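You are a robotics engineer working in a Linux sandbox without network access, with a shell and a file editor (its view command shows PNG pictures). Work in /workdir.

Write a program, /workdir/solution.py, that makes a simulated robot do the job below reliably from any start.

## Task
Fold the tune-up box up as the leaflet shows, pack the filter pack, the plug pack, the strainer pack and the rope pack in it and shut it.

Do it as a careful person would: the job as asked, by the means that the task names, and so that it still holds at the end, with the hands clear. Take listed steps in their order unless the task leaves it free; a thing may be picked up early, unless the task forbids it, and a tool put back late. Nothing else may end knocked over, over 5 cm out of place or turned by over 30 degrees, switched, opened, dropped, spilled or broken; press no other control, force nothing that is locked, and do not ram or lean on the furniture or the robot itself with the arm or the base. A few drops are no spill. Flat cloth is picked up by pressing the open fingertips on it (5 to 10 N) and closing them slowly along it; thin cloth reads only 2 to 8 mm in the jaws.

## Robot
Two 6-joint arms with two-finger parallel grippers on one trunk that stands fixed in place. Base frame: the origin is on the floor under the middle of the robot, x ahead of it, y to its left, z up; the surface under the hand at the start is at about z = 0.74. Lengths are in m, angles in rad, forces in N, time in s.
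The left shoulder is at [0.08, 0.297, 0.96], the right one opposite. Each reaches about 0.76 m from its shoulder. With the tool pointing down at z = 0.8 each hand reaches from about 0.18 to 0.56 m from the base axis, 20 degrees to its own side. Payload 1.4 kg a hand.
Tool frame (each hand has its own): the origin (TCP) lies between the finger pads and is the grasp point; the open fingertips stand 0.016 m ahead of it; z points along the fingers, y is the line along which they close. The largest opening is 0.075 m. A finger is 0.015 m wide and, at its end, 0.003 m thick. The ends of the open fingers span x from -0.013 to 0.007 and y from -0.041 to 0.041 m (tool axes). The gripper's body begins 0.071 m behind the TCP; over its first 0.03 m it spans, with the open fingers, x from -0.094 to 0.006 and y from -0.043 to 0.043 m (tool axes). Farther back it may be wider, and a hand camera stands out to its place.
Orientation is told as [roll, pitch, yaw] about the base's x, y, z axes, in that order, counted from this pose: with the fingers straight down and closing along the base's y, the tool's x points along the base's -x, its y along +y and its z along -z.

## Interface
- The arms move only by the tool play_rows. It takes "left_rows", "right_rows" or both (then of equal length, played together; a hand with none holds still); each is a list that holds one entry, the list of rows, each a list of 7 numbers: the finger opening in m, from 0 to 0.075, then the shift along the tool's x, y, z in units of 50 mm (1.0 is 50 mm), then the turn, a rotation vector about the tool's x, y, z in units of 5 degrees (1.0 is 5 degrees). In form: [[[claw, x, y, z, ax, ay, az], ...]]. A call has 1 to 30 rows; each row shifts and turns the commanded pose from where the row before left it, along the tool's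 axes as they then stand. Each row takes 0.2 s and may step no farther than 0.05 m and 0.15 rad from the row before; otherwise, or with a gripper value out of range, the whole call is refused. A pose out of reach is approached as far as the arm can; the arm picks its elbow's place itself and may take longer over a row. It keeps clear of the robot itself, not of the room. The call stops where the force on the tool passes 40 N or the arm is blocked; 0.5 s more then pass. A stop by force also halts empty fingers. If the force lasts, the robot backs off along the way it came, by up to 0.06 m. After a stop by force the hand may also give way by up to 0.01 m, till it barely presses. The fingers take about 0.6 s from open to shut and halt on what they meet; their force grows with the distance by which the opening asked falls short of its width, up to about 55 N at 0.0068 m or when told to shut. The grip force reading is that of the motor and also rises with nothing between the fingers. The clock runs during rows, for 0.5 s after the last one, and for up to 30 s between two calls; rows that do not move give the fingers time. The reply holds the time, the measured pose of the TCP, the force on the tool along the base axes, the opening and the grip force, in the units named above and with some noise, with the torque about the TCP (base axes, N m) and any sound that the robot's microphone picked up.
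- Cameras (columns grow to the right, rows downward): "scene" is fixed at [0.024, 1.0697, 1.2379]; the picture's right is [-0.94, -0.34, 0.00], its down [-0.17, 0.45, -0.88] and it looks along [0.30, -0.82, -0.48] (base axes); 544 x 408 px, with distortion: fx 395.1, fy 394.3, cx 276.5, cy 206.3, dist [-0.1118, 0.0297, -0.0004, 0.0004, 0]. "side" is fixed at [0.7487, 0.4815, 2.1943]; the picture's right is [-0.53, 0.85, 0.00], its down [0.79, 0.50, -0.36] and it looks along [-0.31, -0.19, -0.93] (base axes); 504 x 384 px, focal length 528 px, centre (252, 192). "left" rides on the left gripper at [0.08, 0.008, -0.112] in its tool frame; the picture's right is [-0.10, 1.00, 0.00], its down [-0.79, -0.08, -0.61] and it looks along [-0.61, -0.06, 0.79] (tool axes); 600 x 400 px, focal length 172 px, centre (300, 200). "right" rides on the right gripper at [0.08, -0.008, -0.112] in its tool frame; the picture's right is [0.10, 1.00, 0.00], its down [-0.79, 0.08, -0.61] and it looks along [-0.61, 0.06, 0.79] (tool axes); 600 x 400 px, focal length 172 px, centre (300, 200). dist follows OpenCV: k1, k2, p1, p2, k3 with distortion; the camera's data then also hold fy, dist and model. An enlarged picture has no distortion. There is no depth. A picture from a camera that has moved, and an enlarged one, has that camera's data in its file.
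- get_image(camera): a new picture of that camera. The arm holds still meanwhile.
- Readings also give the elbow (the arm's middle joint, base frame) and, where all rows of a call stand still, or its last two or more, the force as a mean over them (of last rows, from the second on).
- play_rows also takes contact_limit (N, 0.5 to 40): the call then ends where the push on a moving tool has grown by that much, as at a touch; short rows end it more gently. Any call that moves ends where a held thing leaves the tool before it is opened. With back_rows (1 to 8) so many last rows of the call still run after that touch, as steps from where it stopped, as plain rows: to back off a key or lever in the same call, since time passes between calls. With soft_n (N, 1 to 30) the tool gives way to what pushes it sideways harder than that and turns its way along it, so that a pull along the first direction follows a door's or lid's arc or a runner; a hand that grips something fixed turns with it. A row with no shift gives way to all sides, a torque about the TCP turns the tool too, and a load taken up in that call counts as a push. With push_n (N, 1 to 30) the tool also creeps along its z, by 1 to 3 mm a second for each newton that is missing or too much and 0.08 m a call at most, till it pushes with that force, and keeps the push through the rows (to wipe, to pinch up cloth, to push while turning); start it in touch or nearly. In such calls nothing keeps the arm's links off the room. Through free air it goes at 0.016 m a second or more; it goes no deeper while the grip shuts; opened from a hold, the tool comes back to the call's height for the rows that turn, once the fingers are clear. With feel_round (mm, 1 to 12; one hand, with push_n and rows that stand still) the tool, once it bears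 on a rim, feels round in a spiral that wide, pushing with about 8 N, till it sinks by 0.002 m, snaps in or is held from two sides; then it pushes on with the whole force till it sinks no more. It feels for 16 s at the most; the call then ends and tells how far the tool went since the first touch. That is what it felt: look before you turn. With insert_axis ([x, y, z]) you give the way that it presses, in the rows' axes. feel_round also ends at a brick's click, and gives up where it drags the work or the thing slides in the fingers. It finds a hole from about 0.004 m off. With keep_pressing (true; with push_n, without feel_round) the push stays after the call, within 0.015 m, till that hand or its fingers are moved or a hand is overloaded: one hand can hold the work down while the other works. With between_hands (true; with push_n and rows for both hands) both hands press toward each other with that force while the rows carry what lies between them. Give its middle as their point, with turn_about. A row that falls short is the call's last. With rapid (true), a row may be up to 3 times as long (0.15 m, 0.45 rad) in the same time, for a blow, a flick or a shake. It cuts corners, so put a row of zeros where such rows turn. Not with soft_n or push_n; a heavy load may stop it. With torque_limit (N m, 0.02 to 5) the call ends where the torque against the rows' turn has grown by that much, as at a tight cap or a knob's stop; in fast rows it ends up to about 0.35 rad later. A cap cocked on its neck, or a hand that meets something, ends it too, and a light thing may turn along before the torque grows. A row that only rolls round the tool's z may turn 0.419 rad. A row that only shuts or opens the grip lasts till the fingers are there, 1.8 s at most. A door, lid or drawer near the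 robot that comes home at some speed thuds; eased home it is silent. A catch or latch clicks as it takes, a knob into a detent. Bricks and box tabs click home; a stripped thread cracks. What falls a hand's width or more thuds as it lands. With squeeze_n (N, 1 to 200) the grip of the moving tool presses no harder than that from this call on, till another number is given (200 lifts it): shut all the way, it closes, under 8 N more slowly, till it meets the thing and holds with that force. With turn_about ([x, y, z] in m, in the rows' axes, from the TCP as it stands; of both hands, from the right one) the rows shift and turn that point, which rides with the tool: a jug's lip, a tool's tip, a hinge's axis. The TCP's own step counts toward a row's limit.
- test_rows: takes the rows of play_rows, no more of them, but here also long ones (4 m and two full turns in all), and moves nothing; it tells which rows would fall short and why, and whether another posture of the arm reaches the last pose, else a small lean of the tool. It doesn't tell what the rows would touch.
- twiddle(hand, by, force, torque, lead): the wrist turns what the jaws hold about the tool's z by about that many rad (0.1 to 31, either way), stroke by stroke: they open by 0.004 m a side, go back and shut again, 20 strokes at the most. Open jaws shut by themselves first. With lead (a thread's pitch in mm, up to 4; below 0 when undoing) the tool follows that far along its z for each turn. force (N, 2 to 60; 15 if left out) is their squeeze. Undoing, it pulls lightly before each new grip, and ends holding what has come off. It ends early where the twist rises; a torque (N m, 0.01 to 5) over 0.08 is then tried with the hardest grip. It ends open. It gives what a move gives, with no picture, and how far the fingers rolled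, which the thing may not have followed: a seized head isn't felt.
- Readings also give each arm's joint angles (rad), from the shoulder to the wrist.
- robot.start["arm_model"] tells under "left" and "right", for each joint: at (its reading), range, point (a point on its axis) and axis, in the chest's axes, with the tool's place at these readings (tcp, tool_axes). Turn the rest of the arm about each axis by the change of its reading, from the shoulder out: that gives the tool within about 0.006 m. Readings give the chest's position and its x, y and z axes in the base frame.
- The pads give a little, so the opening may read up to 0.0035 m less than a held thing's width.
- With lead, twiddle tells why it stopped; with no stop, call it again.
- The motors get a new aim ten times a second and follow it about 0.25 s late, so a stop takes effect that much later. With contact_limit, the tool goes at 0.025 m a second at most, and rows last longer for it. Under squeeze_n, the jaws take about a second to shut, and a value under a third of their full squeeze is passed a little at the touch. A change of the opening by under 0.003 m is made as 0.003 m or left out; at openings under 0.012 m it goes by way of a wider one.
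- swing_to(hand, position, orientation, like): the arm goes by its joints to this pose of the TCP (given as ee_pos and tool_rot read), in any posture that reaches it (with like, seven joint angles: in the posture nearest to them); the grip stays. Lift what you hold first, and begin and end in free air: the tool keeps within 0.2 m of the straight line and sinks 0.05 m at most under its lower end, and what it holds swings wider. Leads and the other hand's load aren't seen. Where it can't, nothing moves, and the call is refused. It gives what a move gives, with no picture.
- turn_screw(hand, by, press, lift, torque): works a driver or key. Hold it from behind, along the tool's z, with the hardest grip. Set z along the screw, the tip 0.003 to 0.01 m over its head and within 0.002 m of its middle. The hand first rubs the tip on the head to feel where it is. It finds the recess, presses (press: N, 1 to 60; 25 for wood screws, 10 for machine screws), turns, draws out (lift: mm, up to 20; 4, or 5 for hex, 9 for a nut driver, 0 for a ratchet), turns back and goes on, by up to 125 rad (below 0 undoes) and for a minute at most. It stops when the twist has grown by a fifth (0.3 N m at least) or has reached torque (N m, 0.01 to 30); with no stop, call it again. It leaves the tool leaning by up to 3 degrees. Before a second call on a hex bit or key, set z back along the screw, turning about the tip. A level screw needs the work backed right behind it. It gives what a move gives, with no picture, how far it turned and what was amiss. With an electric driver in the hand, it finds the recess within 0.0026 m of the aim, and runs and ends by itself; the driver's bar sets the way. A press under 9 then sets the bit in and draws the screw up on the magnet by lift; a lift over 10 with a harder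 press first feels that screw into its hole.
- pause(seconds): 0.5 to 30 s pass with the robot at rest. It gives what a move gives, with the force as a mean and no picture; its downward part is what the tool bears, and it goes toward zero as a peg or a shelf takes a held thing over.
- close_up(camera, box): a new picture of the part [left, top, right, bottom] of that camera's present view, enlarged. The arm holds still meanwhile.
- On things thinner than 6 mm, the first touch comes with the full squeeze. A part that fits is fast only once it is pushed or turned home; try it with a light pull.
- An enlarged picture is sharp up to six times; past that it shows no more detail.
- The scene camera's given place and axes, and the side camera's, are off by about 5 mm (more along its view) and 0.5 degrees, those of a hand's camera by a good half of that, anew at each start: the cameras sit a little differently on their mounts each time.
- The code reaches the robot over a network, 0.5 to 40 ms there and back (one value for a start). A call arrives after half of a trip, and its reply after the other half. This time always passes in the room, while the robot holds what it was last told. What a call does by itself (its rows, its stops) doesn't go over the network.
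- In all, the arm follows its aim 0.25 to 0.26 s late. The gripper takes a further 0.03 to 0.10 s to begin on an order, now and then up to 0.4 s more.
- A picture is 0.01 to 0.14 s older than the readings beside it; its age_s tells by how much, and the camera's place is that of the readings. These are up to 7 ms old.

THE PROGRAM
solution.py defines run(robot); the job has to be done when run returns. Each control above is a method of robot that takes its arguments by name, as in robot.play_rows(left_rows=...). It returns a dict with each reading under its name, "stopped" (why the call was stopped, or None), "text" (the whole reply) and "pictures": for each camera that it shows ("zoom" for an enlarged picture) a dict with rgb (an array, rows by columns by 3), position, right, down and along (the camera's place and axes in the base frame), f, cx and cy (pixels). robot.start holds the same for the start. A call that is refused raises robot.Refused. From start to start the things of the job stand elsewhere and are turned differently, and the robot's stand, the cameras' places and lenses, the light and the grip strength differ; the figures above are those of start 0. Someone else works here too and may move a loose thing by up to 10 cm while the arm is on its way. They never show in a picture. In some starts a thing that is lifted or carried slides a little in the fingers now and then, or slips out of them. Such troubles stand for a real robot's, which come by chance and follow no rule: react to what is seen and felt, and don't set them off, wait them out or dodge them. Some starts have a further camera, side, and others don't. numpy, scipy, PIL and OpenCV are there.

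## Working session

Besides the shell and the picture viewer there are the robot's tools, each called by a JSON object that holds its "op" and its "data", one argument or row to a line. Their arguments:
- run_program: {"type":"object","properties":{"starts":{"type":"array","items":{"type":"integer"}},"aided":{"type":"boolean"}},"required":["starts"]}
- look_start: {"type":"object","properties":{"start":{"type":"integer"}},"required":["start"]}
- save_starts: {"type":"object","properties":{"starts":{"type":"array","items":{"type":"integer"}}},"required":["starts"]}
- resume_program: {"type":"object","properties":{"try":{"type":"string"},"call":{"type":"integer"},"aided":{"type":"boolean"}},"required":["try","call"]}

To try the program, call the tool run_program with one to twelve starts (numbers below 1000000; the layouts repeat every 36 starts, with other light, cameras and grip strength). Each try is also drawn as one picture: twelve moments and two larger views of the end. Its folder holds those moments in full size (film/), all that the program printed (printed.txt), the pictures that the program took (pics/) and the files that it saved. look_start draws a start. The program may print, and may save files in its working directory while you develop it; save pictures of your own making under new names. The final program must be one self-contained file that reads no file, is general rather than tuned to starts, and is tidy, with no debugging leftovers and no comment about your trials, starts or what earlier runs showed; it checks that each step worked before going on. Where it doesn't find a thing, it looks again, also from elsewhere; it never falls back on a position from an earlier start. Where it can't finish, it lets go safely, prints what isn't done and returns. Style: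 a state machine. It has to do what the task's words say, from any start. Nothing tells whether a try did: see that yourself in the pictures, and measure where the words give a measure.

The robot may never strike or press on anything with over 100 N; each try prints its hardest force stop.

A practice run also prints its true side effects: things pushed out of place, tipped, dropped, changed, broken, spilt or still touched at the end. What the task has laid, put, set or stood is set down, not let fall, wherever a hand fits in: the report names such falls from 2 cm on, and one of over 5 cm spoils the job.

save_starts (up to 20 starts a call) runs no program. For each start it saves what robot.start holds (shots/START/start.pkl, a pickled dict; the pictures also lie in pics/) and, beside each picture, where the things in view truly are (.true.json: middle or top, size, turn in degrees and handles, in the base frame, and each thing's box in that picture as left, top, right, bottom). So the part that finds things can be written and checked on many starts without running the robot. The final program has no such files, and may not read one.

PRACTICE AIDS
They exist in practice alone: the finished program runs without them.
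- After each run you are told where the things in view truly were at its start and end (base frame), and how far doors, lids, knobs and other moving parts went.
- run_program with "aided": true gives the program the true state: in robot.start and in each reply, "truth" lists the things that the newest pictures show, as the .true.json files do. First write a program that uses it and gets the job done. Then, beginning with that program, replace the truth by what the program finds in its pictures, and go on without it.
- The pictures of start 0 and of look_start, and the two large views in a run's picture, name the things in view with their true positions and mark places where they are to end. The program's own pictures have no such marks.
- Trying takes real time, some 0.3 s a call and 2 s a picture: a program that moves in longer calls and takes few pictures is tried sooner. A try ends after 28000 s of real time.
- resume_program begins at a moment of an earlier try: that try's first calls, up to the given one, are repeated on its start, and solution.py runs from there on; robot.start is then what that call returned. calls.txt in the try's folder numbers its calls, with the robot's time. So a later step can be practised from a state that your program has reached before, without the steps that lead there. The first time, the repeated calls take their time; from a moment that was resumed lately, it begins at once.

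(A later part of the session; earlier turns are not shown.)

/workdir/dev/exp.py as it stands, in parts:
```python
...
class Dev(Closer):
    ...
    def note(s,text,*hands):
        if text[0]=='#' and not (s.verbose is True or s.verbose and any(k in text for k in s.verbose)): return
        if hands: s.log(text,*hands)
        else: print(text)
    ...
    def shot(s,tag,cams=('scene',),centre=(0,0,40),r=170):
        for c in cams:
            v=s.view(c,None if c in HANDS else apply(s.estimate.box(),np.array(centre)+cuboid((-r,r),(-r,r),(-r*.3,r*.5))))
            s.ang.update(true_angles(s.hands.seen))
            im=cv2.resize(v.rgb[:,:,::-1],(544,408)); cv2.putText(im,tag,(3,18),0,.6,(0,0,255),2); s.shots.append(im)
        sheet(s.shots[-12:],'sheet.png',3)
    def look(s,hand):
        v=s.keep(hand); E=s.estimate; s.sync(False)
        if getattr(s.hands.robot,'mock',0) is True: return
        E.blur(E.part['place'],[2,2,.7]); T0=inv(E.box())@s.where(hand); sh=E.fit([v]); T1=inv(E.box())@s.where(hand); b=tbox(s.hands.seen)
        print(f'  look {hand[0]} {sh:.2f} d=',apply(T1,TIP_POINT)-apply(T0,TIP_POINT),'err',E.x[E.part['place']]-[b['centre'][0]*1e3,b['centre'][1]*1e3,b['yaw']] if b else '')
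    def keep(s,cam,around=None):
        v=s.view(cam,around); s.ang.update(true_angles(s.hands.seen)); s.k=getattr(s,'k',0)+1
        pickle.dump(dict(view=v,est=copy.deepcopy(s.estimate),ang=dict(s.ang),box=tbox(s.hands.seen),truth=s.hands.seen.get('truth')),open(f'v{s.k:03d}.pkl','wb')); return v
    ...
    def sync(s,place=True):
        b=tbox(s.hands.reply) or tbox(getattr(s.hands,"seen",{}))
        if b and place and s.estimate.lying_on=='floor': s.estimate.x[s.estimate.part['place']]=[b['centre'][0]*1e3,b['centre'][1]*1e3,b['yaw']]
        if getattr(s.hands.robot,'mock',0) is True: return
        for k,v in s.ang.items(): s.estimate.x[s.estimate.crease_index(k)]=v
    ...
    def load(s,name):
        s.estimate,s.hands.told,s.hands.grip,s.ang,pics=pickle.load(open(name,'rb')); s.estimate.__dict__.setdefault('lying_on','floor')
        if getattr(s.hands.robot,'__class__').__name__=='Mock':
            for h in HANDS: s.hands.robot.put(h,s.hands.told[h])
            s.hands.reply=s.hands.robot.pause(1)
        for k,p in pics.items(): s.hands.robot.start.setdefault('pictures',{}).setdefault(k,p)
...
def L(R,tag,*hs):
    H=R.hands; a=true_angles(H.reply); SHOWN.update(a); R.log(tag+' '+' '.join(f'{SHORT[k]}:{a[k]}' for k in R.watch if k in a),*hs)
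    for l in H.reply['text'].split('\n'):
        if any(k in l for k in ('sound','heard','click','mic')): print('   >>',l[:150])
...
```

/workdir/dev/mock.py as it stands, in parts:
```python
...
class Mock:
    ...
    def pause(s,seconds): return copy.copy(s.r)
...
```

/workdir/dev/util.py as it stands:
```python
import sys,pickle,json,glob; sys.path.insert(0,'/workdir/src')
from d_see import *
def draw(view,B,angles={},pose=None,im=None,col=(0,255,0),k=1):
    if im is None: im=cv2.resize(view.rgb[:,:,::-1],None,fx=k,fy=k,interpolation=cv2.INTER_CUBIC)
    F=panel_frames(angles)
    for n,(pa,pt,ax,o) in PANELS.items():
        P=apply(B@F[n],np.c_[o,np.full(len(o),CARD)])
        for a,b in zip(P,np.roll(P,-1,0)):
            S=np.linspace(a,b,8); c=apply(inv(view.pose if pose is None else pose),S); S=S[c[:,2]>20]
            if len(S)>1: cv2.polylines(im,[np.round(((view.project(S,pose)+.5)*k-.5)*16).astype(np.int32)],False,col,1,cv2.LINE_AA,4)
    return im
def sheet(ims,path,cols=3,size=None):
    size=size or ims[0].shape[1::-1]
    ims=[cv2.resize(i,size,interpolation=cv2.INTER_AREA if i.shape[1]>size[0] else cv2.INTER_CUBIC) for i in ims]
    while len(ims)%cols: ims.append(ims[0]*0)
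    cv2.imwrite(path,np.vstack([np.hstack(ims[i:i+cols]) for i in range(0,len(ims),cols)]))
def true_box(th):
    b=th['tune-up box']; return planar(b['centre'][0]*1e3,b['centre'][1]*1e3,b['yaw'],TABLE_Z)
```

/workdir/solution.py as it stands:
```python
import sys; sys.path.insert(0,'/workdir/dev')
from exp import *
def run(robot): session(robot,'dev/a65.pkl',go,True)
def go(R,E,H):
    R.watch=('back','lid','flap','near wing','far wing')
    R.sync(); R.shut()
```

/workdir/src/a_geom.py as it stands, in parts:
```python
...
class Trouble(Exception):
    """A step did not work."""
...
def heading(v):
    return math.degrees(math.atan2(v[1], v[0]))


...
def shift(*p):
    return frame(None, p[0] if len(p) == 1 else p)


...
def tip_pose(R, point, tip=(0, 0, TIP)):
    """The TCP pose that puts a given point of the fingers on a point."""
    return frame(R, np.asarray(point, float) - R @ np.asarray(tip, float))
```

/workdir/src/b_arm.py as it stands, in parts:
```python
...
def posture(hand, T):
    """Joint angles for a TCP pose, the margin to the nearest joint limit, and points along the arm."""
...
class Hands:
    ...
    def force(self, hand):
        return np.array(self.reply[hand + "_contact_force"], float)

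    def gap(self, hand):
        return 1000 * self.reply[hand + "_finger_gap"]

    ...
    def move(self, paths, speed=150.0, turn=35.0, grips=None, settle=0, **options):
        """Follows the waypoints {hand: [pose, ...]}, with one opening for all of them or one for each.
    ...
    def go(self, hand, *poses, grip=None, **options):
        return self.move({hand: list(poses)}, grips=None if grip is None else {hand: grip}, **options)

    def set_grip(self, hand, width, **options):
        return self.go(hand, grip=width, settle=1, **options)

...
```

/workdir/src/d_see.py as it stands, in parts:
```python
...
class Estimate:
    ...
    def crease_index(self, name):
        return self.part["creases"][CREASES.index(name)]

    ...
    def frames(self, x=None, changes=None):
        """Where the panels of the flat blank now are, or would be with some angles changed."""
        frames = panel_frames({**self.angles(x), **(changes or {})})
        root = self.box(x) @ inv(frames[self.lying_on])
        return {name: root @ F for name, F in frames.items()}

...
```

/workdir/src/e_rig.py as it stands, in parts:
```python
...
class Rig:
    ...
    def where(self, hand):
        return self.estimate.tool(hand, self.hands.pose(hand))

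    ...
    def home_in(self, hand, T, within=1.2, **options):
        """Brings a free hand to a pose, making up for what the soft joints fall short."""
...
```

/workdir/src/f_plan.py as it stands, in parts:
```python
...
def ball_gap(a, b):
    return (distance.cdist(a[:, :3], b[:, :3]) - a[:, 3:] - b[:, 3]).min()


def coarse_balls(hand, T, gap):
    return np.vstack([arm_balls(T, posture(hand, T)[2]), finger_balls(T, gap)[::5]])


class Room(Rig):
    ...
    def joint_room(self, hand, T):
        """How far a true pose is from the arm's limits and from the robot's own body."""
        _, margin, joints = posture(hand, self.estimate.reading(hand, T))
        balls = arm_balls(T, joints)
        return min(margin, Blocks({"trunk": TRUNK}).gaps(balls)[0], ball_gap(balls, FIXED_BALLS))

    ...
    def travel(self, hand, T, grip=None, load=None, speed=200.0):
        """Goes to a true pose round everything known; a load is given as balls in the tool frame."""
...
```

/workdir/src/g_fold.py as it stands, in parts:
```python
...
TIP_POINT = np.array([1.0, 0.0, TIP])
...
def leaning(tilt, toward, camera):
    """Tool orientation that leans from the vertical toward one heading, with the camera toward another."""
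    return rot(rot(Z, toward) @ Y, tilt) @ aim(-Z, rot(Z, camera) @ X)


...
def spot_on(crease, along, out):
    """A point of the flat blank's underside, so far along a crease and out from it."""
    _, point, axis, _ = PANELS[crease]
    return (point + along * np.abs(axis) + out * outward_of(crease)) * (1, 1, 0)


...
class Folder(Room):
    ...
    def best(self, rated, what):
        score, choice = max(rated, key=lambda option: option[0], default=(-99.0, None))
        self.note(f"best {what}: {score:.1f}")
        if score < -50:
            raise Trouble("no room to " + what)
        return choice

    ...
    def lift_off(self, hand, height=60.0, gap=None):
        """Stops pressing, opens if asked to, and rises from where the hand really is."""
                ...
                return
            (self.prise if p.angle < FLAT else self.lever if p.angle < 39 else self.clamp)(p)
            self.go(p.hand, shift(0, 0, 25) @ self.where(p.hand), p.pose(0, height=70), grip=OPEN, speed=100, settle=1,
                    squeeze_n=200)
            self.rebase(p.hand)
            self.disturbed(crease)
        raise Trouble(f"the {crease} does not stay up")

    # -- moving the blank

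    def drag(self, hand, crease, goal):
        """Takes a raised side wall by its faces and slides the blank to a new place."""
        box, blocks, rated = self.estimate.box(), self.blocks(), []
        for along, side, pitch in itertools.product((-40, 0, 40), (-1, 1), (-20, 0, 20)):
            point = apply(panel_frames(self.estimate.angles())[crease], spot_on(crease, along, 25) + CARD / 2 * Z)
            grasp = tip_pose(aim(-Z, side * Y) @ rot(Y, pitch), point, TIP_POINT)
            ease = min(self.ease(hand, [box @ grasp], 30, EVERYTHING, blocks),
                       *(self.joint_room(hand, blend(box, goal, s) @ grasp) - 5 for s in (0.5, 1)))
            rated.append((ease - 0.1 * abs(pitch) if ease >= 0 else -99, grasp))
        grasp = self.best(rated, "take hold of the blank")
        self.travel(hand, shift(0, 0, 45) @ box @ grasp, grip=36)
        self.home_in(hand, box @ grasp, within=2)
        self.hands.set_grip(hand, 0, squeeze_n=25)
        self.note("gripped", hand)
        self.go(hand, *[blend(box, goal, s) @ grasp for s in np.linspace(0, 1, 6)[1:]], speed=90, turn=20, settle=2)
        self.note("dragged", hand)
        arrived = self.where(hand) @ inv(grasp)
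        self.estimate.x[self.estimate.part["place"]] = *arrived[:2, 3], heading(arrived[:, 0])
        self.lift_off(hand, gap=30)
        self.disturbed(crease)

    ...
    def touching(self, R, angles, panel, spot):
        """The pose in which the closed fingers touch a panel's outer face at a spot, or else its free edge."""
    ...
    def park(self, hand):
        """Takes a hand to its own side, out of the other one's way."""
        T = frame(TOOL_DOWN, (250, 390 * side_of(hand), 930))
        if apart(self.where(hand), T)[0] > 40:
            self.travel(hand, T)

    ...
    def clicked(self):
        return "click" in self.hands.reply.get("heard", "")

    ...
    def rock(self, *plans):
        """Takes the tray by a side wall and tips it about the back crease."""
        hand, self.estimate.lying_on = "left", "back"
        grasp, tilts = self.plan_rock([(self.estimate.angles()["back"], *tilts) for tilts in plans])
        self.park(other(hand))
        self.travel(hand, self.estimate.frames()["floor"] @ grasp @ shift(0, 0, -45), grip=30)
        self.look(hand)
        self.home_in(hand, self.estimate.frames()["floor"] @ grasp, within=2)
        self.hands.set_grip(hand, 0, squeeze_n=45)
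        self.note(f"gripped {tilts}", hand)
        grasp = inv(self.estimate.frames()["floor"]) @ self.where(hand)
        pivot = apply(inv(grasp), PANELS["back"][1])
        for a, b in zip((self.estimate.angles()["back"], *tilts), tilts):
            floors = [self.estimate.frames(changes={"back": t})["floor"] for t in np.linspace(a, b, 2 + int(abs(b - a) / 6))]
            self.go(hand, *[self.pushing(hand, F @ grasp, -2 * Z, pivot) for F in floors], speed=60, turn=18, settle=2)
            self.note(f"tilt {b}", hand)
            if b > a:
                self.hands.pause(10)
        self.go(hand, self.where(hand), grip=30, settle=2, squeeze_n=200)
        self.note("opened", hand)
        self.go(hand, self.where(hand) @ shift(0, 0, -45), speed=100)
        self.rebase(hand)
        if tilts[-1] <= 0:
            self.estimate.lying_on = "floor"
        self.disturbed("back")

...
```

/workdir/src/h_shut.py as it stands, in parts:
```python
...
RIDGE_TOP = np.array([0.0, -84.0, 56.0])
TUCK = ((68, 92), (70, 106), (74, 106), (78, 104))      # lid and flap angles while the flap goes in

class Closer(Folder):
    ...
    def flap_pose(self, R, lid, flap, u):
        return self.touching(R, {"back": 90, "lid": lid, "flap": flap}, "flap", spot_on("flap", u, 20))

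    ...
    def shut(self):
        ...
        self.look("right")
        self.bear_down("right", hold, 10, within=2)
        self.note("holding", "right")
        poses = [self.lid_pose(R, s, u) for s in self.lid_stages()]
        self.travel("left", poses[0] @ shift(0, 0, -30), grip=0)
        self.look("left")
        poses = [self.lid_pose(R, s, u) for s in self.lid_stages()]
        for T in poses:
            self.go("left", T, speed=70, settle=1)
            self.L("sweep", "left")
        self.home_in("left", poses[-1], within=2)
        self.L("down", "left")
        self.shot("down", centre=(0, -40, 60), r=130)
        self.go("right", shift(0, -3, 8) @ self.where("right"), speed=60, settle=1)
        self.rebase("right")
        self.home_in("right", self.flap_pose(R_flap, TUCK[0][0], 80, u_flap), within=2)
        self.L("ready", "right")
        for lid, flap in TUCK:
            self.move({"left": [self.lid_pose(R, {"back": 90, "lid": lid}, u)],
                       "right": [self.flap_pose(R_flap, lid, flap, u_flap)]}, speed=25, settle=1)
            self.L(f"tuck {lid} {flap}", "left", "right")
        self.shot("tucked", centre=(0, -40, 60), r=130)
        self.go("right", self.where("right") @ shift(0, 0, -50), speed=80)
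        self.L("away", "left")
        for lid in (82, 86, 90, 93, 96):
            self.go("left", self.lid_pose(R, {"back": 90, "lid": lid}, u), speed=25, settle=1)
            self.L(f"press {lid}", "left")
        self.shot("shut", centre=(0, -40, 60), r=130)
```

{"op": "resume_program", "data": {
  "try": "065_start21",
  "call": 1146,
  "aided": true
}}

```text
start 21: the program ran to its end; ended at 2148 s after 41 calls; force stops 0; side effects: kit box lid is still touched; picture: runs/066_start21/film.png
truly, at the start (base frame, m): tune-up box middle [0.462, 0.039, 0.741], turned -1.0 degrees; filter pack middle [0.372, -0.276, 0.753], turned 173.0 degrees; tune-up box inside top [0.462, 0.041, 0.743], turned -1.0 degrees; plug pack middle [0.489, -0.223, 0.752], turned 16.0 degrees; strainer pack middle [0.621, -0.353, 0.754], turned 8.0 degrees; rope pack middle [0.631, -0.236, 0.752], turned -141.0 degrees; tune-up box left side middle [0.339, 0.042, 0.741], turned to 0.0 degrees (shut 90.0, open 0.0); tune-up box left front ear middle [0.337, -0.071, 0.741], turned to -0.0 degrees (shut 90.0, open 0.0); tune-up box left back ear middle [0.341, 0.154, 0.741], turned to 0.0 degrees (shut 90.0, open 0.0); tune-up box front wall middle [0.46, -0.074, 0.741], turned to -0.0 degrees (shut 90.0, open 0.0); tune-up box back wall middle [0.464, 0.153, 0.741], turned to -0.0 degrees (shut 90.0, open 0.0); tune-up box wall top middle [0.459, -0.104, 0.741], turned to -0.0 degrees (shut 90.0, open 0.0); tune-up box left lid wing middle [0.354, 0.266, 0.741], turned to 0.0 degrees (shut 90.0, open 0.0); tune-up box inner wall middle [0.459, -0.133, 0.741], turned to -0.0 degrees (shut 90.0, open 0.0); tune-up box lid middle [0.466, 0.261, 0.741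], turned to 0.0 degrees (shut 90.0, open 0.0); tune-up box right side middle [0.585, 0.037, 0.741], turned to 0.0 degrees (shut 90.0, open 0.0)
truly, at the end (base frame, m): tune-up box middle [0.4, 0.069, 0.741], turned 0.0 degrees; filter pack middle [0.372, -0.276, 0.753], turned 173.0 degrees; plug pack middle [0.489, -0.223, 0.752], turned 16.0 degrees; strainer pack middle [0.621, -0.353, 0.754], turned 8.0 degrees; rope pack middle [0.631, -0.236, 0.752], turned -141.0 degrees; tune-up box wall top middle [0.399, -0.015, 0.795], turned to 80.3 degrees (shut 90.0, open 0.0); tune-up box lid middle [0.4, 0.073, 0.794], turned to 89.6 degrees (shut 90.0, open 0.0); tune-up box lid flap middle [0.399, -0.022, 0.812], turned to -51.2 degrees (shut 90.0, open 0.0); tune-up box inner wall middle [0.399, -0.011, 0.77], turned to 98.9 degrees (shut 90.0, open 0.0); tune-up box front wall middle [0.399, -0.018, 0.768], turned to 89.5 degrees (shut 90.0, open 0.0); tune-up box left lid wing middle [0.309, 0.071, 0.774], turned to 92.6 degrees (shut 90.0, open 0.0); tune-up box right lid wing middle [0.491, 0.069, 0.774], turned to 91.5 degrees (shut 90.0, open 0.0); tune-up box left side middle [0.304, 0.07, 0.768], turned to 90.5 degrees (shut 90.0, open 0.0); tune-up box right side middle [0.497, 0.068, 0.768], turned to 89.2 degrees (shut 90.0, open 0.0); tune-up box back wall middle [0.401, 0.155, 0.768], turned to 90.4 degrees (shut 90.0, open 0.0); tune-up box left back ear middle [0.334, 0.153, 0.768], turned to 90.0 degrees (shut 90.0, open 0.0)
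truly, parts that move: tune-up box left side turns from 90 (shut) to 0 (open) degrees: 0 at the start, 0 to 90.5 on the way, 90.5 at the end; tune-up box left front ear turns from 90 (shut) to 0 (open) degrees: -0 at the start, -0 to -0 on the way, -0 at the end; tune-up box left back ear turns from 90 (shut) to 0 (open) degrees: 0 at the start, 0 to 90 on the way, 90 at the end; tune-up box front wall turns from 90 (shut) to 0 (open) degrees: -0 at the start, -0 to 90 on the way, 89.5 at the end; tune-up box back wall turns from 90 (shut) to 0 (open) degrees: -0 at the start, -0 to 90.5 on the way, 90.4 at the end; tune-up box wall top turns from 90 (shut) to 0 (open) degrees: -0 at the start, -0 to 80.6 on the way, 80.3 at the end; tune-up box left lid wing turns from 90 (shut) to 0 (open) degrees: 0 at the start, 0 to 92.6 on the way, 92.6 at the end; tune-up box inner wall turns from 90 (shut) to 0 (open) degrees: -0 at the start, -0 to 98.9 on the way, 98.9 at the end
1.5  box=398,74,0 | l 0,289,80 F=1,0,0 g=0.0/39N
2117s sweep B:38.5 L:-0.7 T:89.1 nW:92.6 fW:91.5  box=398,74,0 | l -1,270,108 F=-1,1,-2 g=0.0/39N
2118s sweep B:47.5 L:0.0 T:89.1 nW:92.6 fW:91.5  box=398,74,0 | l 0,246,134 F=0,1,-1 g=0.0/39N
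2120s sweep B:56.4 L:2.1 T:89.1 nW:92.6 fW:91.5  box=398,74,0 | l 1,214,158 F=0,4,5 g=0.0/39N
2121s sweep B:66.3 L:3.8 T:89.1 nW:92.6 fW:91.5  box=398,74,0 | l 1,178,173 F=1,1,0 g=0.0/40N
2122s sweep B:75.8 L:4.8 T:89.1 nW:92.6 fW:91.5  box=398,74,0 | l 1,140,185 F=0,1,-1 g=0.0/39N
2124s sweep B:84.9 L:5.9 T:89.1 nW:92.6 fW:91.5  box=398,74,0 | l 1,102,190 F=1,1,0 g=0.0/39N
2125s sweep B:90.5 L:9.9 T:89.1 nW:92.6 fW:91.5  box=398,74,0 | l 0,71,190 F=-2,2,-1 g=0.0/39N
2126s sweep B:90.5 L:21.4 T:89.1 nW:92.6 fW:91.5  box=398,74,0 | l 0,43,184 F=-1,2,2 g=0.0/39N
2128s sweep B:90.5 L:32.9 T:89.1 nW:92.6 fW:91.5  box=398,74,0 | l 0,18,171 F=3,2,2 g=0.0/39N
2129s sweep B:90.5 L:44.3 T:89.1 nW:92.6 fW:91.5  box=398,74,0 | l 0,-4,153 F=-3,2,1 g=0.0/39N
2130s sweep B:90.5 L:55.9 T:89.1 nW:92.6 fW:91.5  box=398,74,0 | l -1,-23,133 F=0,1,2 g=0.0/40N
2131s sweep B:90.5 L:66.9 T:89.1 nW:92.6 fW:91.5  box=398,74,0 | l -1,-36,111 F=-1,1,1 g=0.0/39N
2133s down B:90.5 L:68.6 T:89.1 nW:92.6 fW:91.5  box=398,74,0 | l 0,-38,107 F=0,2,1 g=0.0/39N
2136s ready B:90.5 L:68.6 T:89.1 nW:92.6 fW:91.5  box=398,74,0 | r 1,-78,100 F=0,-1,-1 g=0.0/40N
2137s tuck 68 92 B:90.5 L:68.6 T:89.1 nW:92.6 fW:91.5  box=398,74,0 | l 0,-38,107 F=-2,0,1 g=0.0/40N | r 0,-76,100 F=0,0,0 g=0.0/40N
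2138s tuck 70 106 B:90.4 L:70.6 T:89.1 nW:92.6 fW:91.5  box=398,73,0 | l 0,-40,103 F=-1,2,0 g=0.0/39N | r 0,-74,92 F=0,-1,1 g=0.0/40N
2139s tuck 74 106 B:90.5 L:73.3 T:89.0 nW:92.6 fW:91.5  box=399,75,0 | l 1,-42,96 F=0,2,6 g=0.0/39N | r 0,-77,80 F=0,-1,2 g=0.0/40N
2141s tuck 78 104 B:90.5 L:73.3 T:88.8 nW:92.6 fW:91.5  box=399,75,0 | l 0,-42,94 F=-2,7,19 g=0.0/39N | r 0,-79,69 F=1,-2,1 g=0.0/40N
2142s away B:90.5 L:73.4 T:87.9 nW:92.6 fW:91.5  box=399,74,0 | l 0,-43,94 F=-1,8,18 g=0.0/39N
2143s press 82 B:90.5 L:81.2 T:65.7 nW:92.6 fW:91.5  box=400,69,0 | l 2,-51,79 F=-1,1,3 g=0.0/40N
2144s press 86 B:90.5 L:84.5 T:49.9 nW:92.6 fW:91.5  box=400,69,0 | l 1,-51,72 F=0,1,5 g=0.0/39N
2145s press 90 B:90.5 L:87.3 T:20.7 nW:92.6 fW:91.5  box=400,69,0 | l 1,-52,64 F=0,2,9 g=0.0/40N
2146s press 93 B:90.5 L:87.9 T:10.2 nW:92.6 fW:91.5  box=400,69,0 | l 1,-52,62 F=-1,4,18 g=0.0/39N
2148s press 96 B:90.4 L:89.6 T:-51.2 nW:92.6 fW:91.5  box=400,69,0 | l 0,-52,57 F=0,7,21 g=0.0/40N
```

```bash
cd /workdir; head -8 runs/066_start21/printed.txt
```

```text
best shut the lid: 15.0
left [-0.  -0.5 -0.9] cam [-0.5  0.8 -0.4] u 0; right [-0.   0.6 -0.8] cam [-0.5  0.7  0.6] u 0
  look r 0.98 d= [ 2.9 -3.8 -3. ] err [-2.4  2.8 -0. ]
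2111s holding F=90 R=80 I=99 B=36 T=89 nS=90 nBE=87 nW=93 fS=89 fBE=84 box=398,74,0 | r 2,-82,53 F=0,-3,12 g=0.0/40N
  look l 0.90 d= [-2.7 -2.1  1.1] err [-2.7 -1.2 -0.3]
2116s sweep L:-0.7 T:89.1 nW:92.6 fW:91.5  box=398,74,0 | l 0,289,80 F=1,0,0 g=0.0/39N
2117s sweep B:38.5 L:-0.7 T:89.1 nW:92.6 fW:91.5  box=398,74,0 | l -1,270,108 F=-1,1,-2 g=0.0/39N
2118s sweep B:47.5 L:0.0 T:89.1 nW:92.6 fW:91.5  box=398,74,0 | l 0,246,134 F=0,1,-1 g=0.0/39N
```

View /workdir/runs/066_start21/sheet.png

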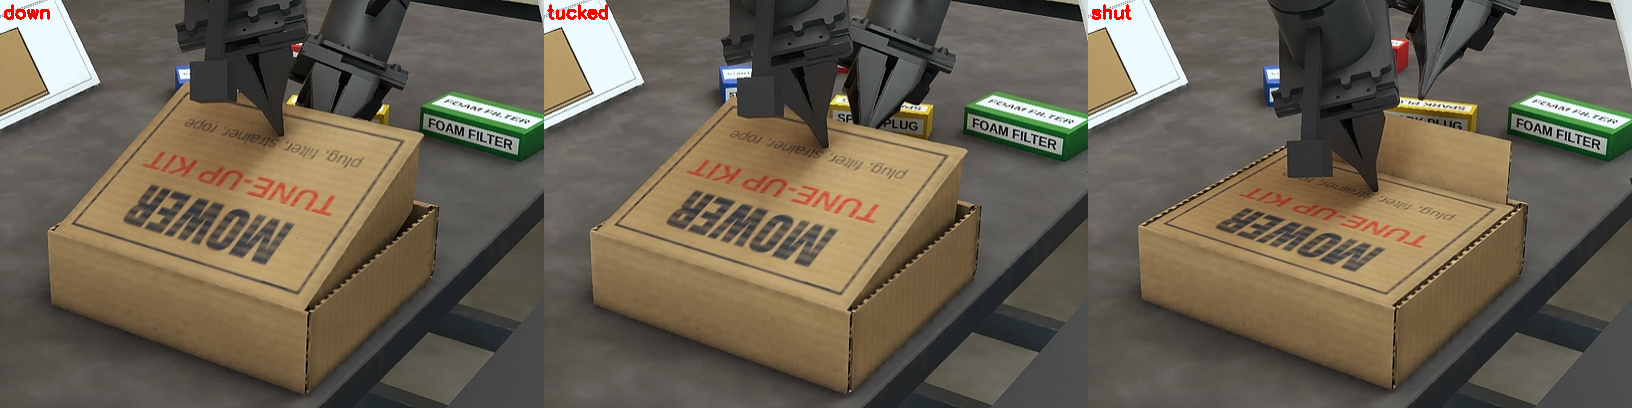

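```bash
cd /workdir; python3 - <<'E'
p='src/h_shut.py'; s=open(p).read()
s=s.replace("TUCK = ((68, 92), (70, 106), (74, 106), (78, 104))","TUCK = ((67, 100), (69, 122), (74, 122), (78, 118))")
s=s.replace('''        self.home_in("right", self.flap_pose(R_flap, TUCK[0][0], 80, u_flap), within=2)
''','''        self.go("right", self.flap_pose(R_flap, TUCK[0][0], 90, u_flap) @ shift(0, 0, -20), settle=1)
        self.look("right")
        self.home_in("right", self.flap_pose(R_flap, TUCK[0][0], 80, u_flap), within=2)
''')
s=s.replace('''            self.L(f"press {lid}", "left")
        self.shot("shut", centre=(0, -40, 60), r=130)
''','''            self.L(f"press {lid}", "left")
            if self.clicked() or self.hands.force("left")[2] > 15:
                break
        self.shot("shut", centre=(0, -40, 60), r=130)
        self.lift_off("left")
        self.L("off", "left")
        self.hands.pause(20)
        self.L("later", "left")
        self.shot("end", centre=(0, -40, 60), r=130)
''')
s=s.replace('''            self.go("left", T, speed=70, settle=1)
            self.L("sweep", "left")
''','''            self.go("left", T, speed=70)
''')
open(p,'w').write(s)
E
python3 dev/mock.py | tail -14
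```

```text
23s ready   | r 0,-77,103 F=0,0,0 g=3.0/0N
24s tuck 67 100   | l 0,-37,109 F=0,0,0 g=3.0/0N | r 0,-73,100 F=0,0,0 g=3.0/0N
25s tuck 69 122   | l 0,-39,105 F=0,0,0 g=3.0/0N | r 0,-69,92 F=0,0,0 g=3.0/0N
26s tuck 74 122   | l 0,-42,95 F=0,0,0 g=3.0/0N | r 0,-72,78 F=0,0,0 g=3.0/0N
27s tuck 78 118   | l 0,-45,86 F=0,0,0 g=3.0/0N | r 0,-74,67 F=0,0,0 g=3.0/0N
28s away   | l 0,-45,86 F=0,0,0 g=3.0/0N
29s press 82   | l 0,-47,77 F=0,0,0 g=3.0/0N
30s press 86   | l 0,-48,68 F=0,0,0 g=3.0/0N
31s press 90   | l 0,-48,59 F=0,0,0 g=3.0/0N
32s press 93   | l 0,-48,53 F=0,0,0 g=3.0/0N
33s press 96   | l 0,-48,46 F=0,0,0 g=3.0/0N
35s off   | l 0,-48,109 F=0,0,0 g=3.0/0N
35s later   | l 0,-48,109 F=0,0,0 g=3.0/0N
calls 35
```

{"op": "resume_program", "data": {
  "try": "065_start21",
  "call": 1146,
  "aided": true
}}

```text
start 21: the program ran to its end; ended at 2108 s after 7 calls; force stops 0; side effects: kit box front is still touched; picture: runs/067_start21/film.png
truly, at the start (base frame, m): tune-up box middle [0.462, 0.039, 0.741], turned -1.0 degrees; filter pack middle [0.372, -0.276, 0.753], turned 173.0 degrees; tune-up box inside top [0.462, 0.041, 0.743], turned -1.0 degrees; plug pack middle [0.489, -0.223, 0.752], turned 16.0 degrees; strainer pack middle [0.621, -0.353, 0.754], turned 8.0 degrees; rope pack middle [0.631, -0.236, 0.752], turned -141.0 degrees; tune-up box left side middle [0.339, 0.042, 0.741], turned to 0.0 degrees (shut 90.0, open 0.0); tune-up box left front ear middle [0.337, -0.071, 0.741], turned to -0.0 degrees (shut 90.0, open 0.0); tune-up box left back ear middle [0.341, 0.154, 0.741], turned to 0.0 degrees (shut 90.0, open 0.0); tune-up box front wall middle [0.46, -0.074, 0.741], turned to -0.0 degrees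 (shut 90.0, open 0.0); tune-up box back wall middle [0.464, 0.153, 0.741], turned to -0.0 degrees (shut 90.0, open 0.0); tune-up box wall top middle [0.459, -0.104, 0.741], turned to -0.0 degrees (shut 90.0, open 0.0); tune-up box left lid wing middle [0.354, 0.266, 0.741], turned to 0.0 degrees (shut 90.0, open 0.0); tune-up box inner wall middle [0.459, -0.133, 0.741], turned to -0.0 degrees (shut 90.0, open 0.0); tune-up box lid middle [0.466, 0.261, 0.741], turned to 0.0 degrees (shut 90.0, open 0.0); tune-up box right side middle [0.585, 0.037, 0.741], turned to 0.0 degrees (shut 90.0, open 0.0)
truly, at the end (base frame, m): tune-up box middle [0.398, 0.073, 0.741], turned 0.0 degrees; filter pack middle [0.372, -0.276, 0.753], turned 173.0 degrees; tune-up box inside top [0.398, 0.074, 0.743], turned 0.0 degrees; plug pack middle [0.489, -0.223, 0.752], turned 16.0 degrees; strainer pack middle [0.621, -0.353, 0.754], turned 8.0 degrees; rope pack middle [0.631, -0.236, 0.752], turned -141.0 degrees; tune-up box wall top middle [0.398, -0.011, 0.795], turned to 80.3 degrees (shut 90.0, open 0.0); tune-up box front wall middle [0.398, -0.014, 0.768], turned to 89.6 degrees (shut 90.0, open 0.0); tune-up box inner wall middle [0.398, -0.007, 0.77], turned to 98.8 degrees (shut 90.0, open 0.0); tune-up box left front ear middle [0.331, -0.011, 0.768], turned to 89.6 degrees (shut 90.0, open 0.0); tune-up box right side middle [0.495, 0.073, 0.768], turned to 88.6 degrees (shut 90.0, open 0.0); tune-up box left side middle [0.301, 0.072, 0.768], turned to 90.5 degrees (shut 90.0, open 0.0); tune-up box lid flap middle [0.397, 0.323, 0.885], turned to 89.1 degrees (shut 90.0, open 0.0); tune-up box left lid wing middle [0.306, 0.259, 0.839], turned to 92.6 degrees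 (shut 90.0, open 0.0); tune-up box right back ear middle [0.465, 0.159, 0.769], turned to 84.0 degrees (shut 90.0, open 0.0); tune-up box left back ear middle [0.33, 0.157, 0.768], turned to 86.7 degrees (shut 90.0, open 0.0)
truly, parts that move: tune-up box left side turns from 90 (shut) to 0 (open) degrees: 0 at the start, 0 to 90.5 on the way, 90.5 at the end; tune-up box left front ear turns from 90 (shut) to 0 (open) degrees: -0 at the start, -0 to 89.6 on the way, 89.6 at the end; tune-up box left back ear turns from 90 (shut) to 0 (open) degrees: 0 at the start, 0 to 86.7 on the way, 86.7 at the end; tune-up box front wall turns from 90 (shut) to 0 (open) degrees: -0 at the start, -0 to 89.6 on the way, 89.6 at the end; tune-up box back wall turns from 90 (shut) to 0 (open) degrees: -0 at the start, -0 to 36.1 on the way, 36.1 at the end; tune-up box wall top turns from 90 (shut) to 0 (open) degrees: -0 at the start, -0 to 80.3 on the way, 80.3 at the end; tune-up box left lid wing turns from 90 (shut) to 0 (open) degrees: 0 at the start, 0 to 92.6 on the way, 92.6 at the end; tune-up box inner wall turns from 90 (shut) to 0 (open) degrees: -0 at the start, -0 to 98.8 on the way, 98.8 at the end
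best shut the lid: 15.0
left [-0.  -0.5 -0.9] cam [-0.5  0.8 -0.4] u 0; right [-0.   0.6 -0.8] cam [-0.5  0.7  0.6] u 0
  look r 0.97 d= [ 2.6 -3.7 -3.2] err [-2.1  2.6  0. ]
TROUBLE the fingers found nothing to press on
```

```bash
cd /workdir; cat > src/h_shut.py <<'E'
from g_fold import *


# ---------------------------------------------------------------- shutting the lid

LID_SPOT = 135.0
LID_HELD = 28.0                                             # the front wall can be held until the lid is this far over
TUCK = ((67, 100), (69, 122), (74, 122), (78, 118))         # lid and flap angles while the flap goes in
FRONT_WALL = ["front", "ridge", "inner", "near front ear", "far front ear"]


class Closer(Folder):
    def lid_pose(self, way, lid, back=90.0):
        R, u = way
        return self.touching(R, {"back": back, "lid": lid}, "lid", spot_on("lid", u, LID_SPOT))

    def flap_pose(self, way, lid, flap):
        R, u = way
        return self.touching(R, {"back": 90, "lid": lid, "flap": flap}, "flap", spot_on("flap", u, 20))

    def fingertip_ways(self, places, tilts, toward):
        """Orientations and places along the box for closed fingers that lean toward a heading, each with a cost."""
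        yaw = heading(self.estimate.box()[:, 0])
        for u, tilt, aside, camera in itertools.product(places, tilts, (-30, 0, 30), range(0, 360, 30)):
            yield 0.05 * abs(u) + 0.03 * abs(aside), (leaning(tilt, yaw + toward + aside + 180, camera), u)

    def plan_shutting(self):
        """How the left hand pushes the lid, and how the right one holds the front wall and then tucks the flap in."""
        angles, box = self.estimate.angles(), self.estimate.box()
        stages = [(angles["lid"], angles["back"]), (angles["lid"], 90), (LID_HELD, 90), (TUCK[-1][0], 90), (90, 90)]
        blocks = [self.blocks({"lid": lid, "back": back}) for lid, back in stages]
        pushes, tucks, holds = [], [], []
        for cost, way in self.fingertip_ways((-30, 0), (30, 40), -90):
            if posture("left", self.lid_pose(way, 90))[1] > 5:
                poses = [self.lid_pose(way, *stage) for stage in stages]
                pushes.append((self.ease("left", poses, 0, ["lid", "flap"], blocks), cost, poses, way))
        for cost, way in self.fingertip_ways((0, 30), (40, 50), 90):
            poses = [self.flap_pose(way, *TUCK[-1])]
            if posture("right", poses[0])[1] > 5:
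                poses.append(self.flap_pose(way, *TUCK[0]) @ shift(0, 0, -30))
                tucks.append((self.ease("right", poses, 0, ["flap", "lid"], blocks[3]), cost, poses, way))
        for u, side, pitch in itertools.product((-30, 0, 30), (-1, 1), (-15, 0, 15)):
            grasp = tip_pose(aim(-Z, side * X) @ rot(Y, pitch), (u, -83.3, 38), TIP_POINT)
            poses = [box @ grasp, shift(0, 0, 45) @ box @ grasp]
            holds.append((self.ease("right", poses, 30, FRONT_WALL, [blocks[2], blocks[0]]), 0.1 * abs(pitch), poses, grasp))
        rated = []
        for ease, cost, poses, way in (push for push in pushes if push[0] >= 0):
            picks = []
            for options, pose in ((holds, poses[2]), (tucks, poses[3])):
                left = coarse_balls("left", pose, 0)
                rooms = [(min(o[0], ease, ball_gap(left, coarse_balls("right", o[2][0], 10)) - 9), o) for o in options if o[0] >= 0]
                picks.append(max(((room - o[1], o[3]) for room, o in rooms if room >= 0), key=lambda pick: pick[0], default=(-99.0, None)))
            rated.append((min(score for score, _ in picks) - cost, (way, picks[0][1], picks[1][1])))
        return self.best(rated, "shut the lid")

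    def shut(self):
        push, grasp, tuck = self.plan_shutting()
        self.note(f"left {push[0][:, 2]} cam {push[0][:, 0]} u {push[1]}; right {tuck[0][:, 2]} cam {tuck[0][:, 0]} u {tuck[1]}")
        self.park("left")
        self.take_wall("right", grasp, 36, 20)
        angles = self.estimate.angles()
        self.travel("left", self.lid_pose(push, angles["lid"], angles["back"] - 9) @ shift(0, 0, -30), grip=0)
        self.look("left")
        angles = self.estimate.angles()
        self.go("left", *[self.lid_pose(push, angles["lid"], back) for back in np.linspace(angles["back"] - 9, 90, 7)],
                *[self.lid_pose(push, lid) for lid in np.linspace(angles["lid"], LID_HELD, 4)[1:]], speed=70, settle=1)
        self.L("held", "left")
        self.assume({"back": 90, "lid": LID_HELD})
        self.go("right", self.where("right"), grip=24, settle=1, squeeze_n=200)
        self.go("right", shift(0, 0, 26) @ self.where("right"), shift(-45 * self.estimate.box()[:3, 1] + 30 * Z) @ self.where("right"), speed=80)
        self.assume({"lid": TUCK[0][0]}, sure=False)
        self.travel("right", self.flap_pose(tuck, TUCK[0][0], 90) @ shift(0, 0, -30), grip=0)
        self.go("left", *[self.lid_pose(push, lid) for lid in np.linspace(LID_HELD, TUCK[0][0], 5)[1:]], speed=60)
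        self.home_in("left", self.lid_pose(push, TUCK[0][0]), within=2)
        self.L("down", "left")
        self.look("right")
        self.home_in("right", self.flap_pose(tuck, TUCK[0][0], 80), within=2)
        self.L("ready", "right")
        for lid, flap in TUCK:
            self.move({"left": [self.lid_pose(push, lid)], "right": [self.flap_pose(tuck, lid, flap)]}, speed=25, settle=1)
            self.L(f"tuck {lid} {flap}", "left", "right")
        self.shot("tucked", centre=(0, -40, 60), r=130)
        self.go("right", self.where("right") @ shift(0, 0, -50), speed=80)
        self.L("away", "left")
        for lid in (82, 86, 90, 93, 96):
            self.go("left", self.lid_pose(push, lid), speed=25, settle=1)
            self.L(f"press {lid}", "left")
            if self.clicked() or self.hands.force("left")[2] > 15:
                break
        self.shot("shut", centre=(0, -40, 60), r=130)
        self.lift_off("left")
        self.L("off", "left")
        self.hands.pause(20)
        self.L("later", "left")
        self.shot("end", centre=(0, -40, 60), r=130)
E
python3 - <<'E'
p='src/g_fold.py'; s=open(p).read()
s=s.replace('''    # -- moving the blank

''','''    # -- moving the blank

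    def take_wall(self, hand, grasp, gap, squeeze):
        """Grips a wall by its faces, at a pose given relative to the floor."""
        self.travel(hand, self.estimate.frames()["floor"] @ grasp @ shift(0, 0, -45), grip=gap)
        self.look(hand)
        self.home_in(hand, self.estimate.frames()["floor"] @ grasp, within=2)
        self.hands.set_grip(hand, 0, squeeze_n=squeeze)
        self.note("gripped", hand)
        if not 1.2 < self.hands.gap(hand) < 14:
            raise Trouble("the fingers missed the wall")

''')
s=s.replace('''        self.travel(hand, self.estimate.frames()["floor"] @ grasp @ shift(0, 0, -45), grip=30)
        self.look(hand)
        self.home_in(hand, self.estimate.frames()["floor"] @ grasp, within=2)
        self.hands.set_grip(hand, 0, squeeze_n=45)
        self.note(f"gripped {tilts}", hand)
''','''        self.take_wall(hand, grasp, 30, 45)
''')
s=s.replace('''        self.travel(hand, shift(0, 0, 45) @ box @ grasp, grip=36)
        self.home_in(hand, box @ grasp, within=2)
        self.hands.set_grip(hand, 0, squeeze_n=25)
        self.note("gripped", hand)
''','''        self.take_wall(hand, grasp, 36, 25)
        box = self.estimate.box()
''')
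open(p,'w').write(s)
p='dev/exp.py'; s=open(p).read()
s=s.replace("    def keep(s,cam","    def assume(s,angles,sure=True):\n        for k,v in angles.items(): s.estimate.x[s.estimate.crease_index(k)]=v\n    def keep(s,cam")
open(p,'w').write(s)
E
time python3 dev/mock.py
```

```text
best shut the lid: 11.5
left [ 0.  -0.5 -0.9] cam [-0.5  0.7 -0.4] u 0; right [-0.   0.6 -0.8] cam [-1. -0.  0.] u 0
4s gripped  | r 30,-83,38 F=0,0,20 g=3.0/0N
6s held   | l 0,28,176 F=0,0,0 g=3.0/0N
11s down   | l 0,-37,109 F=0,0,0 g=3.0/0N
12s ready   | r 0,-76,103 F=0,0,0 g=3.0/0N
13s tuck 67 100   | l 0,-37,109 F=0,0,0 g=3.0/0N | r 0,-71,99 F=0,0,20 g=3.0/0N
14s tuck 69 122   | l 0,-39,105 F=0,0,20 g=3.0/0N | r 0,-65,92 F=0,0,20 g=3.0/0N
15s tuck 74 122   | l 0,-42,95 F=0,0,20 g=3.0/0N | r 0,-68,79 F=0,0,20 g=3.0/0N
16s tuck 78 118   | l 0,-45,86 F=0,0,20 g=3.0/0N | r 0,-71,68 F=0,0,20 g=3.0/0N
17s away   | l 0,-45,86 F=0,0,20 g=3.0/0N
18s press 82   | l 0,-47,77 F=0,0,20 g=3.0/0N
20s off   | l 0,-47,140 F=0,0,0 g=3.0/0N
20s later   | l 0,-47,140 F=0,0,0 g=3.0/0N
calls 20
real	0m5.152s
user	0m3.637s
sys	0m0.173s
```

```bash
cd /workdir; cat solution.py; ls runs | tail -3
```

```text
import sys; sys.path.insert(0,'/workdir/dev')
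from exp import *
def run(robot): session(robot,'dev/a65.pkl',go,True)
def go(R,E,H):
    R.watch=('back','lid','flap','near wing','far wing')
    R.sync(); R.shut()
065_start21
066_start21
067_start21
```

{"op": "resume_program", "data": {
  "try": "065_start21",
  "call": 1146,
  "aided": true
}}

```text
start 21: the program ran to its end; ended at 2122 s after 11 calls; force stops 0; side effects: none; picture: runs/068_start21/film.png
truly, at the start (base frame, m): tune-up box middle [0.462, 0.039, 0.741], turned -1.0 degrees; filter pack middle [0.372, -0.276, 0.753], turned 173.0 degrees; tune-up box inside top [0.462, 0.041, 0.743], turned -1.0 degrees; plug pack middle [0.489, -0.223, 0.752], turned 16.0 degrees; strainer pack middle [0.621, -0.353, 0.754], turned 8.0 degrees; rope pack middle [0.631, -0.236, 0.752], turned -141.0 degrees; tune-up box left side middle [0.339, 0.042, 0.741], turned to 0.0 degrees (shut 90.0, open 0.0); tune-up box left front ear middle [0.337, -0.071, 0.741], turned to -0.0 degrees (shut 90.0, open 0.0); tune-up box left back ear middle [0.341, 0.154, 0.741], turned to 0.0 degrees (shut 90.0, open 0.0); tune-up box front wall middle [0.46, -0.074, 0.741], turned to -0.0 degrees (shut 90.0, open 0.0); tune-up box back wall middle [0.464, 0.153, 0.741], turned to -0.0 degrees (shut 90.0, open 0.0); tune-up box wall top middle [0.459, -0.104, 0.741], turned to -0.0 degrees (shut 90.0, open 0.0); tune-up box left lid wing middle [0.354, 0.266, 0.741], turned to 0.0 degrees (shut 90.0, open 0.0); tune-up box inner wall middle [0.459, -0.133, 0.741], turned to -0.0 degrees (shut 90.0, open 0.0); tune-up box lid middle [0.466, 0.261, 0.741], turned to 0.0 degrees (shut 90.0, open 0.0); tune-up box right side middle [0.585, 0.037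, 0.741], turned to 0.0 degrees (shut 90.0, open 0.0)
truly, at the end (base frame, m): tune-up box middle [0.338, -0.117, 0.741], turned -19.0 degrees; filter pack middle [0.372, -0.276, 0.753], turned 173.0 degrees; tune-up box inside top [0.339, -0.115, 0.743], turned -19.0 degrees; plug pack middle [0.489, -0.223, 0.752], turned 16.0 degrees; strainer pack middle [0.621, -0.353, 0.754], turned 8.0 degrees; rope pack middle [0.631, -0.236, 0.752], turned -141.0 degrees; tune-up box lid flap middle [0.406, 0.082, 0.919], turned to 89.0 degrees (shut 90.0, open 0.0); tune-up box right lid wing middle [0.477, 0.007, 0.857], turned to 91.5 degrees (shut 90.0, open 0.0); tune-up box lid middle [0.395, 0.05, 0.841], turned to 9.6 degrees (shut 90.0, open 0.0); tune-up box right back ear middle [0.436, -0.058, 0.773], turned to 82.3 degrees (shut 90.0, open 0.0); tune-up box back wall middle [0.372, -0.016, 0.759], turned to 42.2 degrees (shut 90.0, open 0.0); tune-up box left lid wing middle [0.304, 0.066, 0.857], turned to 92.6 degrees (shut 90.0, open 0.0); tune-up box left back ear middle [0.298, -0.014, 0.772], turned to 87.6 degrees (shut 90.0, open 0.0); tune-up box right side middle [0.435, -0.149, 0.768], turned to 78.7 degrees (shut 90.0, open 0.0); tune-up box left side middle [0.243, -0.084, 0.768], turned to 81.2 degrees (shut 90.0, open 0.0); tune-up box right front ear middle [0.38, -0.22, 0.773], turned to 87.5 degrees (shut 90.0, open 0.0)
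truly, parts that move: tune-up box left side turns from 90 (shut) to 0 (open) degrees: 0 at the start, 0 to 90.5 on the way, 81.2 at the end; tune-up box left front ear turns from 90 (shut) to 0 (open) degrees: -0 at the start, -0 to 89.6 on the way, 89.6 at the end; tune-up box left back ear turns from 90 (shut) to 0 (open) degrees: 0 at the start, 0 to 87.6 on the way, 87.6 at the end; tune-up box front wall turns from 90 (shut) to 0 (open) degrees: -0 at the start, -0 to 89.8 on the way, 89.6 at the end; tune-up box back wall turns from 90 (shut) to 0 (open) degrees: -0 at the start, -0 to 90.5 on the way, 42.2 at the end; tune-up box wall top turns from 90 (shut) to 0 (open) degrees: -0 at the start, -0 to 80.3 on the way, 78.7 at the end; tune-up box left lid wing turns from 90 (shut) to 0 (open) degrees: 0 at the start, 0 to 92.6 on the way, 92.6 at the end; tune-up box inner wall turns from 90 (shut) to 0 (open) degrees: -0 at the start, -0 to 100.4 on the way, 73.3 at the end
best shut the lid: 11.6
left [-0.  -0.5 -0.9] cam [-0.5  0.8 -0.4] u 0; right [ 0.   0.6 -0.8] cam [-1.  0. -0.] u 0
  look r 0.86 d= [ 2.3  4.7 -0.5] err [-1.4 -3.9 -0.4]
2107s gripped F=90 R=80 I=100 T=89 nS=90 nFE=90 nBE=87 nW=93 fS=89 fBE=84 box=397,68,0 | r 30,-84,38 F=0,0,0 g=9.1/28N
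  look l 0.86 d= [-2.3 -3.1  1.1] err [-2.4 -1.4 -0.8]
2117s held B:90.5 L:27.0 T:89.1 nW:92.6 fW:91.5  box=398,67,0 | l 0,29,177 F=-3,2,0 g=0.0/39N
   !! out of reach
   !! stopped in row 10 (right hand): the held thing left the tool; the commanded pose is now th
TROUBLE the arm was stopped on its way: stopped in row 10 (right hand): the held thing left the tool; the commanded pose is now the measured one
```

```bash
cd /workdir; tail -5 runs/068_start21/calls.txt | cut -c1-400; cat > /tmp/t.py <<'E'
import sys; sys.path.insert(0,'/workdir/dev')
from exp import *
from mock import Mock
m=Mock(); R=Dev(m); R.load('/workdir/dev/a65.pkl'); R.sync(); E=R.estimate
E.x[E.part['place']]=(398,67,0)
push,grasp,tuck=R.plan_shutting()
for lid in (0,15,28):
  L=coarse_balls('left',R.lid_pose(push,lid),0)
  print(lid,[round(ball_gap(L,coarse_balls('right',shift(0,dy,dz)@E.box()@grasp,24))) for dy,dz in ((0,0),(0,26),(-45,30))],[round(R.joint_room('right',shift(0,dy,dz)@E.box()@grasp)) for dy,dz in ((0,0),(0,26),(-45,30))])
print(grasp, posture('left',R.lid_pose(push,28))[2],posture('right',E.box()@grasp)[2])
E
python3 /tmp/t.py
```

```text
1153 2110.5 s get_image
1154 2116.9 s play_rows
1155 2117.8 s play_rows
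1156 2118.9 s play_rows
1157 2121.9 s play_rows
best shut the lid: 11.6
0 [90, 85, 128] [52, 47, 52]
15 [53, 47, 91] [52, 47, 52]
28 [23, 18, 61] [52, 47, 52]
[[ -1.    0.    0.3  26.8]
 [  0.    1.    0.  -83.3]
 [ -0.3   0.   -1.   53.7]
 [  0.    0.    0.    1. ]] [[  78.5  292.4  960. ]
 [ 175.   252.8 1202.5]
 [ 405.8  158.1 1165.8]
 [ 420.5  152.1 1093.5]] [[  75.8 -287.7  960. ]
 [ 229.5 -168.  1138.1]
 [ 412.2  -25.7 1038.1]
 [ 424.3  -16.3  965.7]]
```

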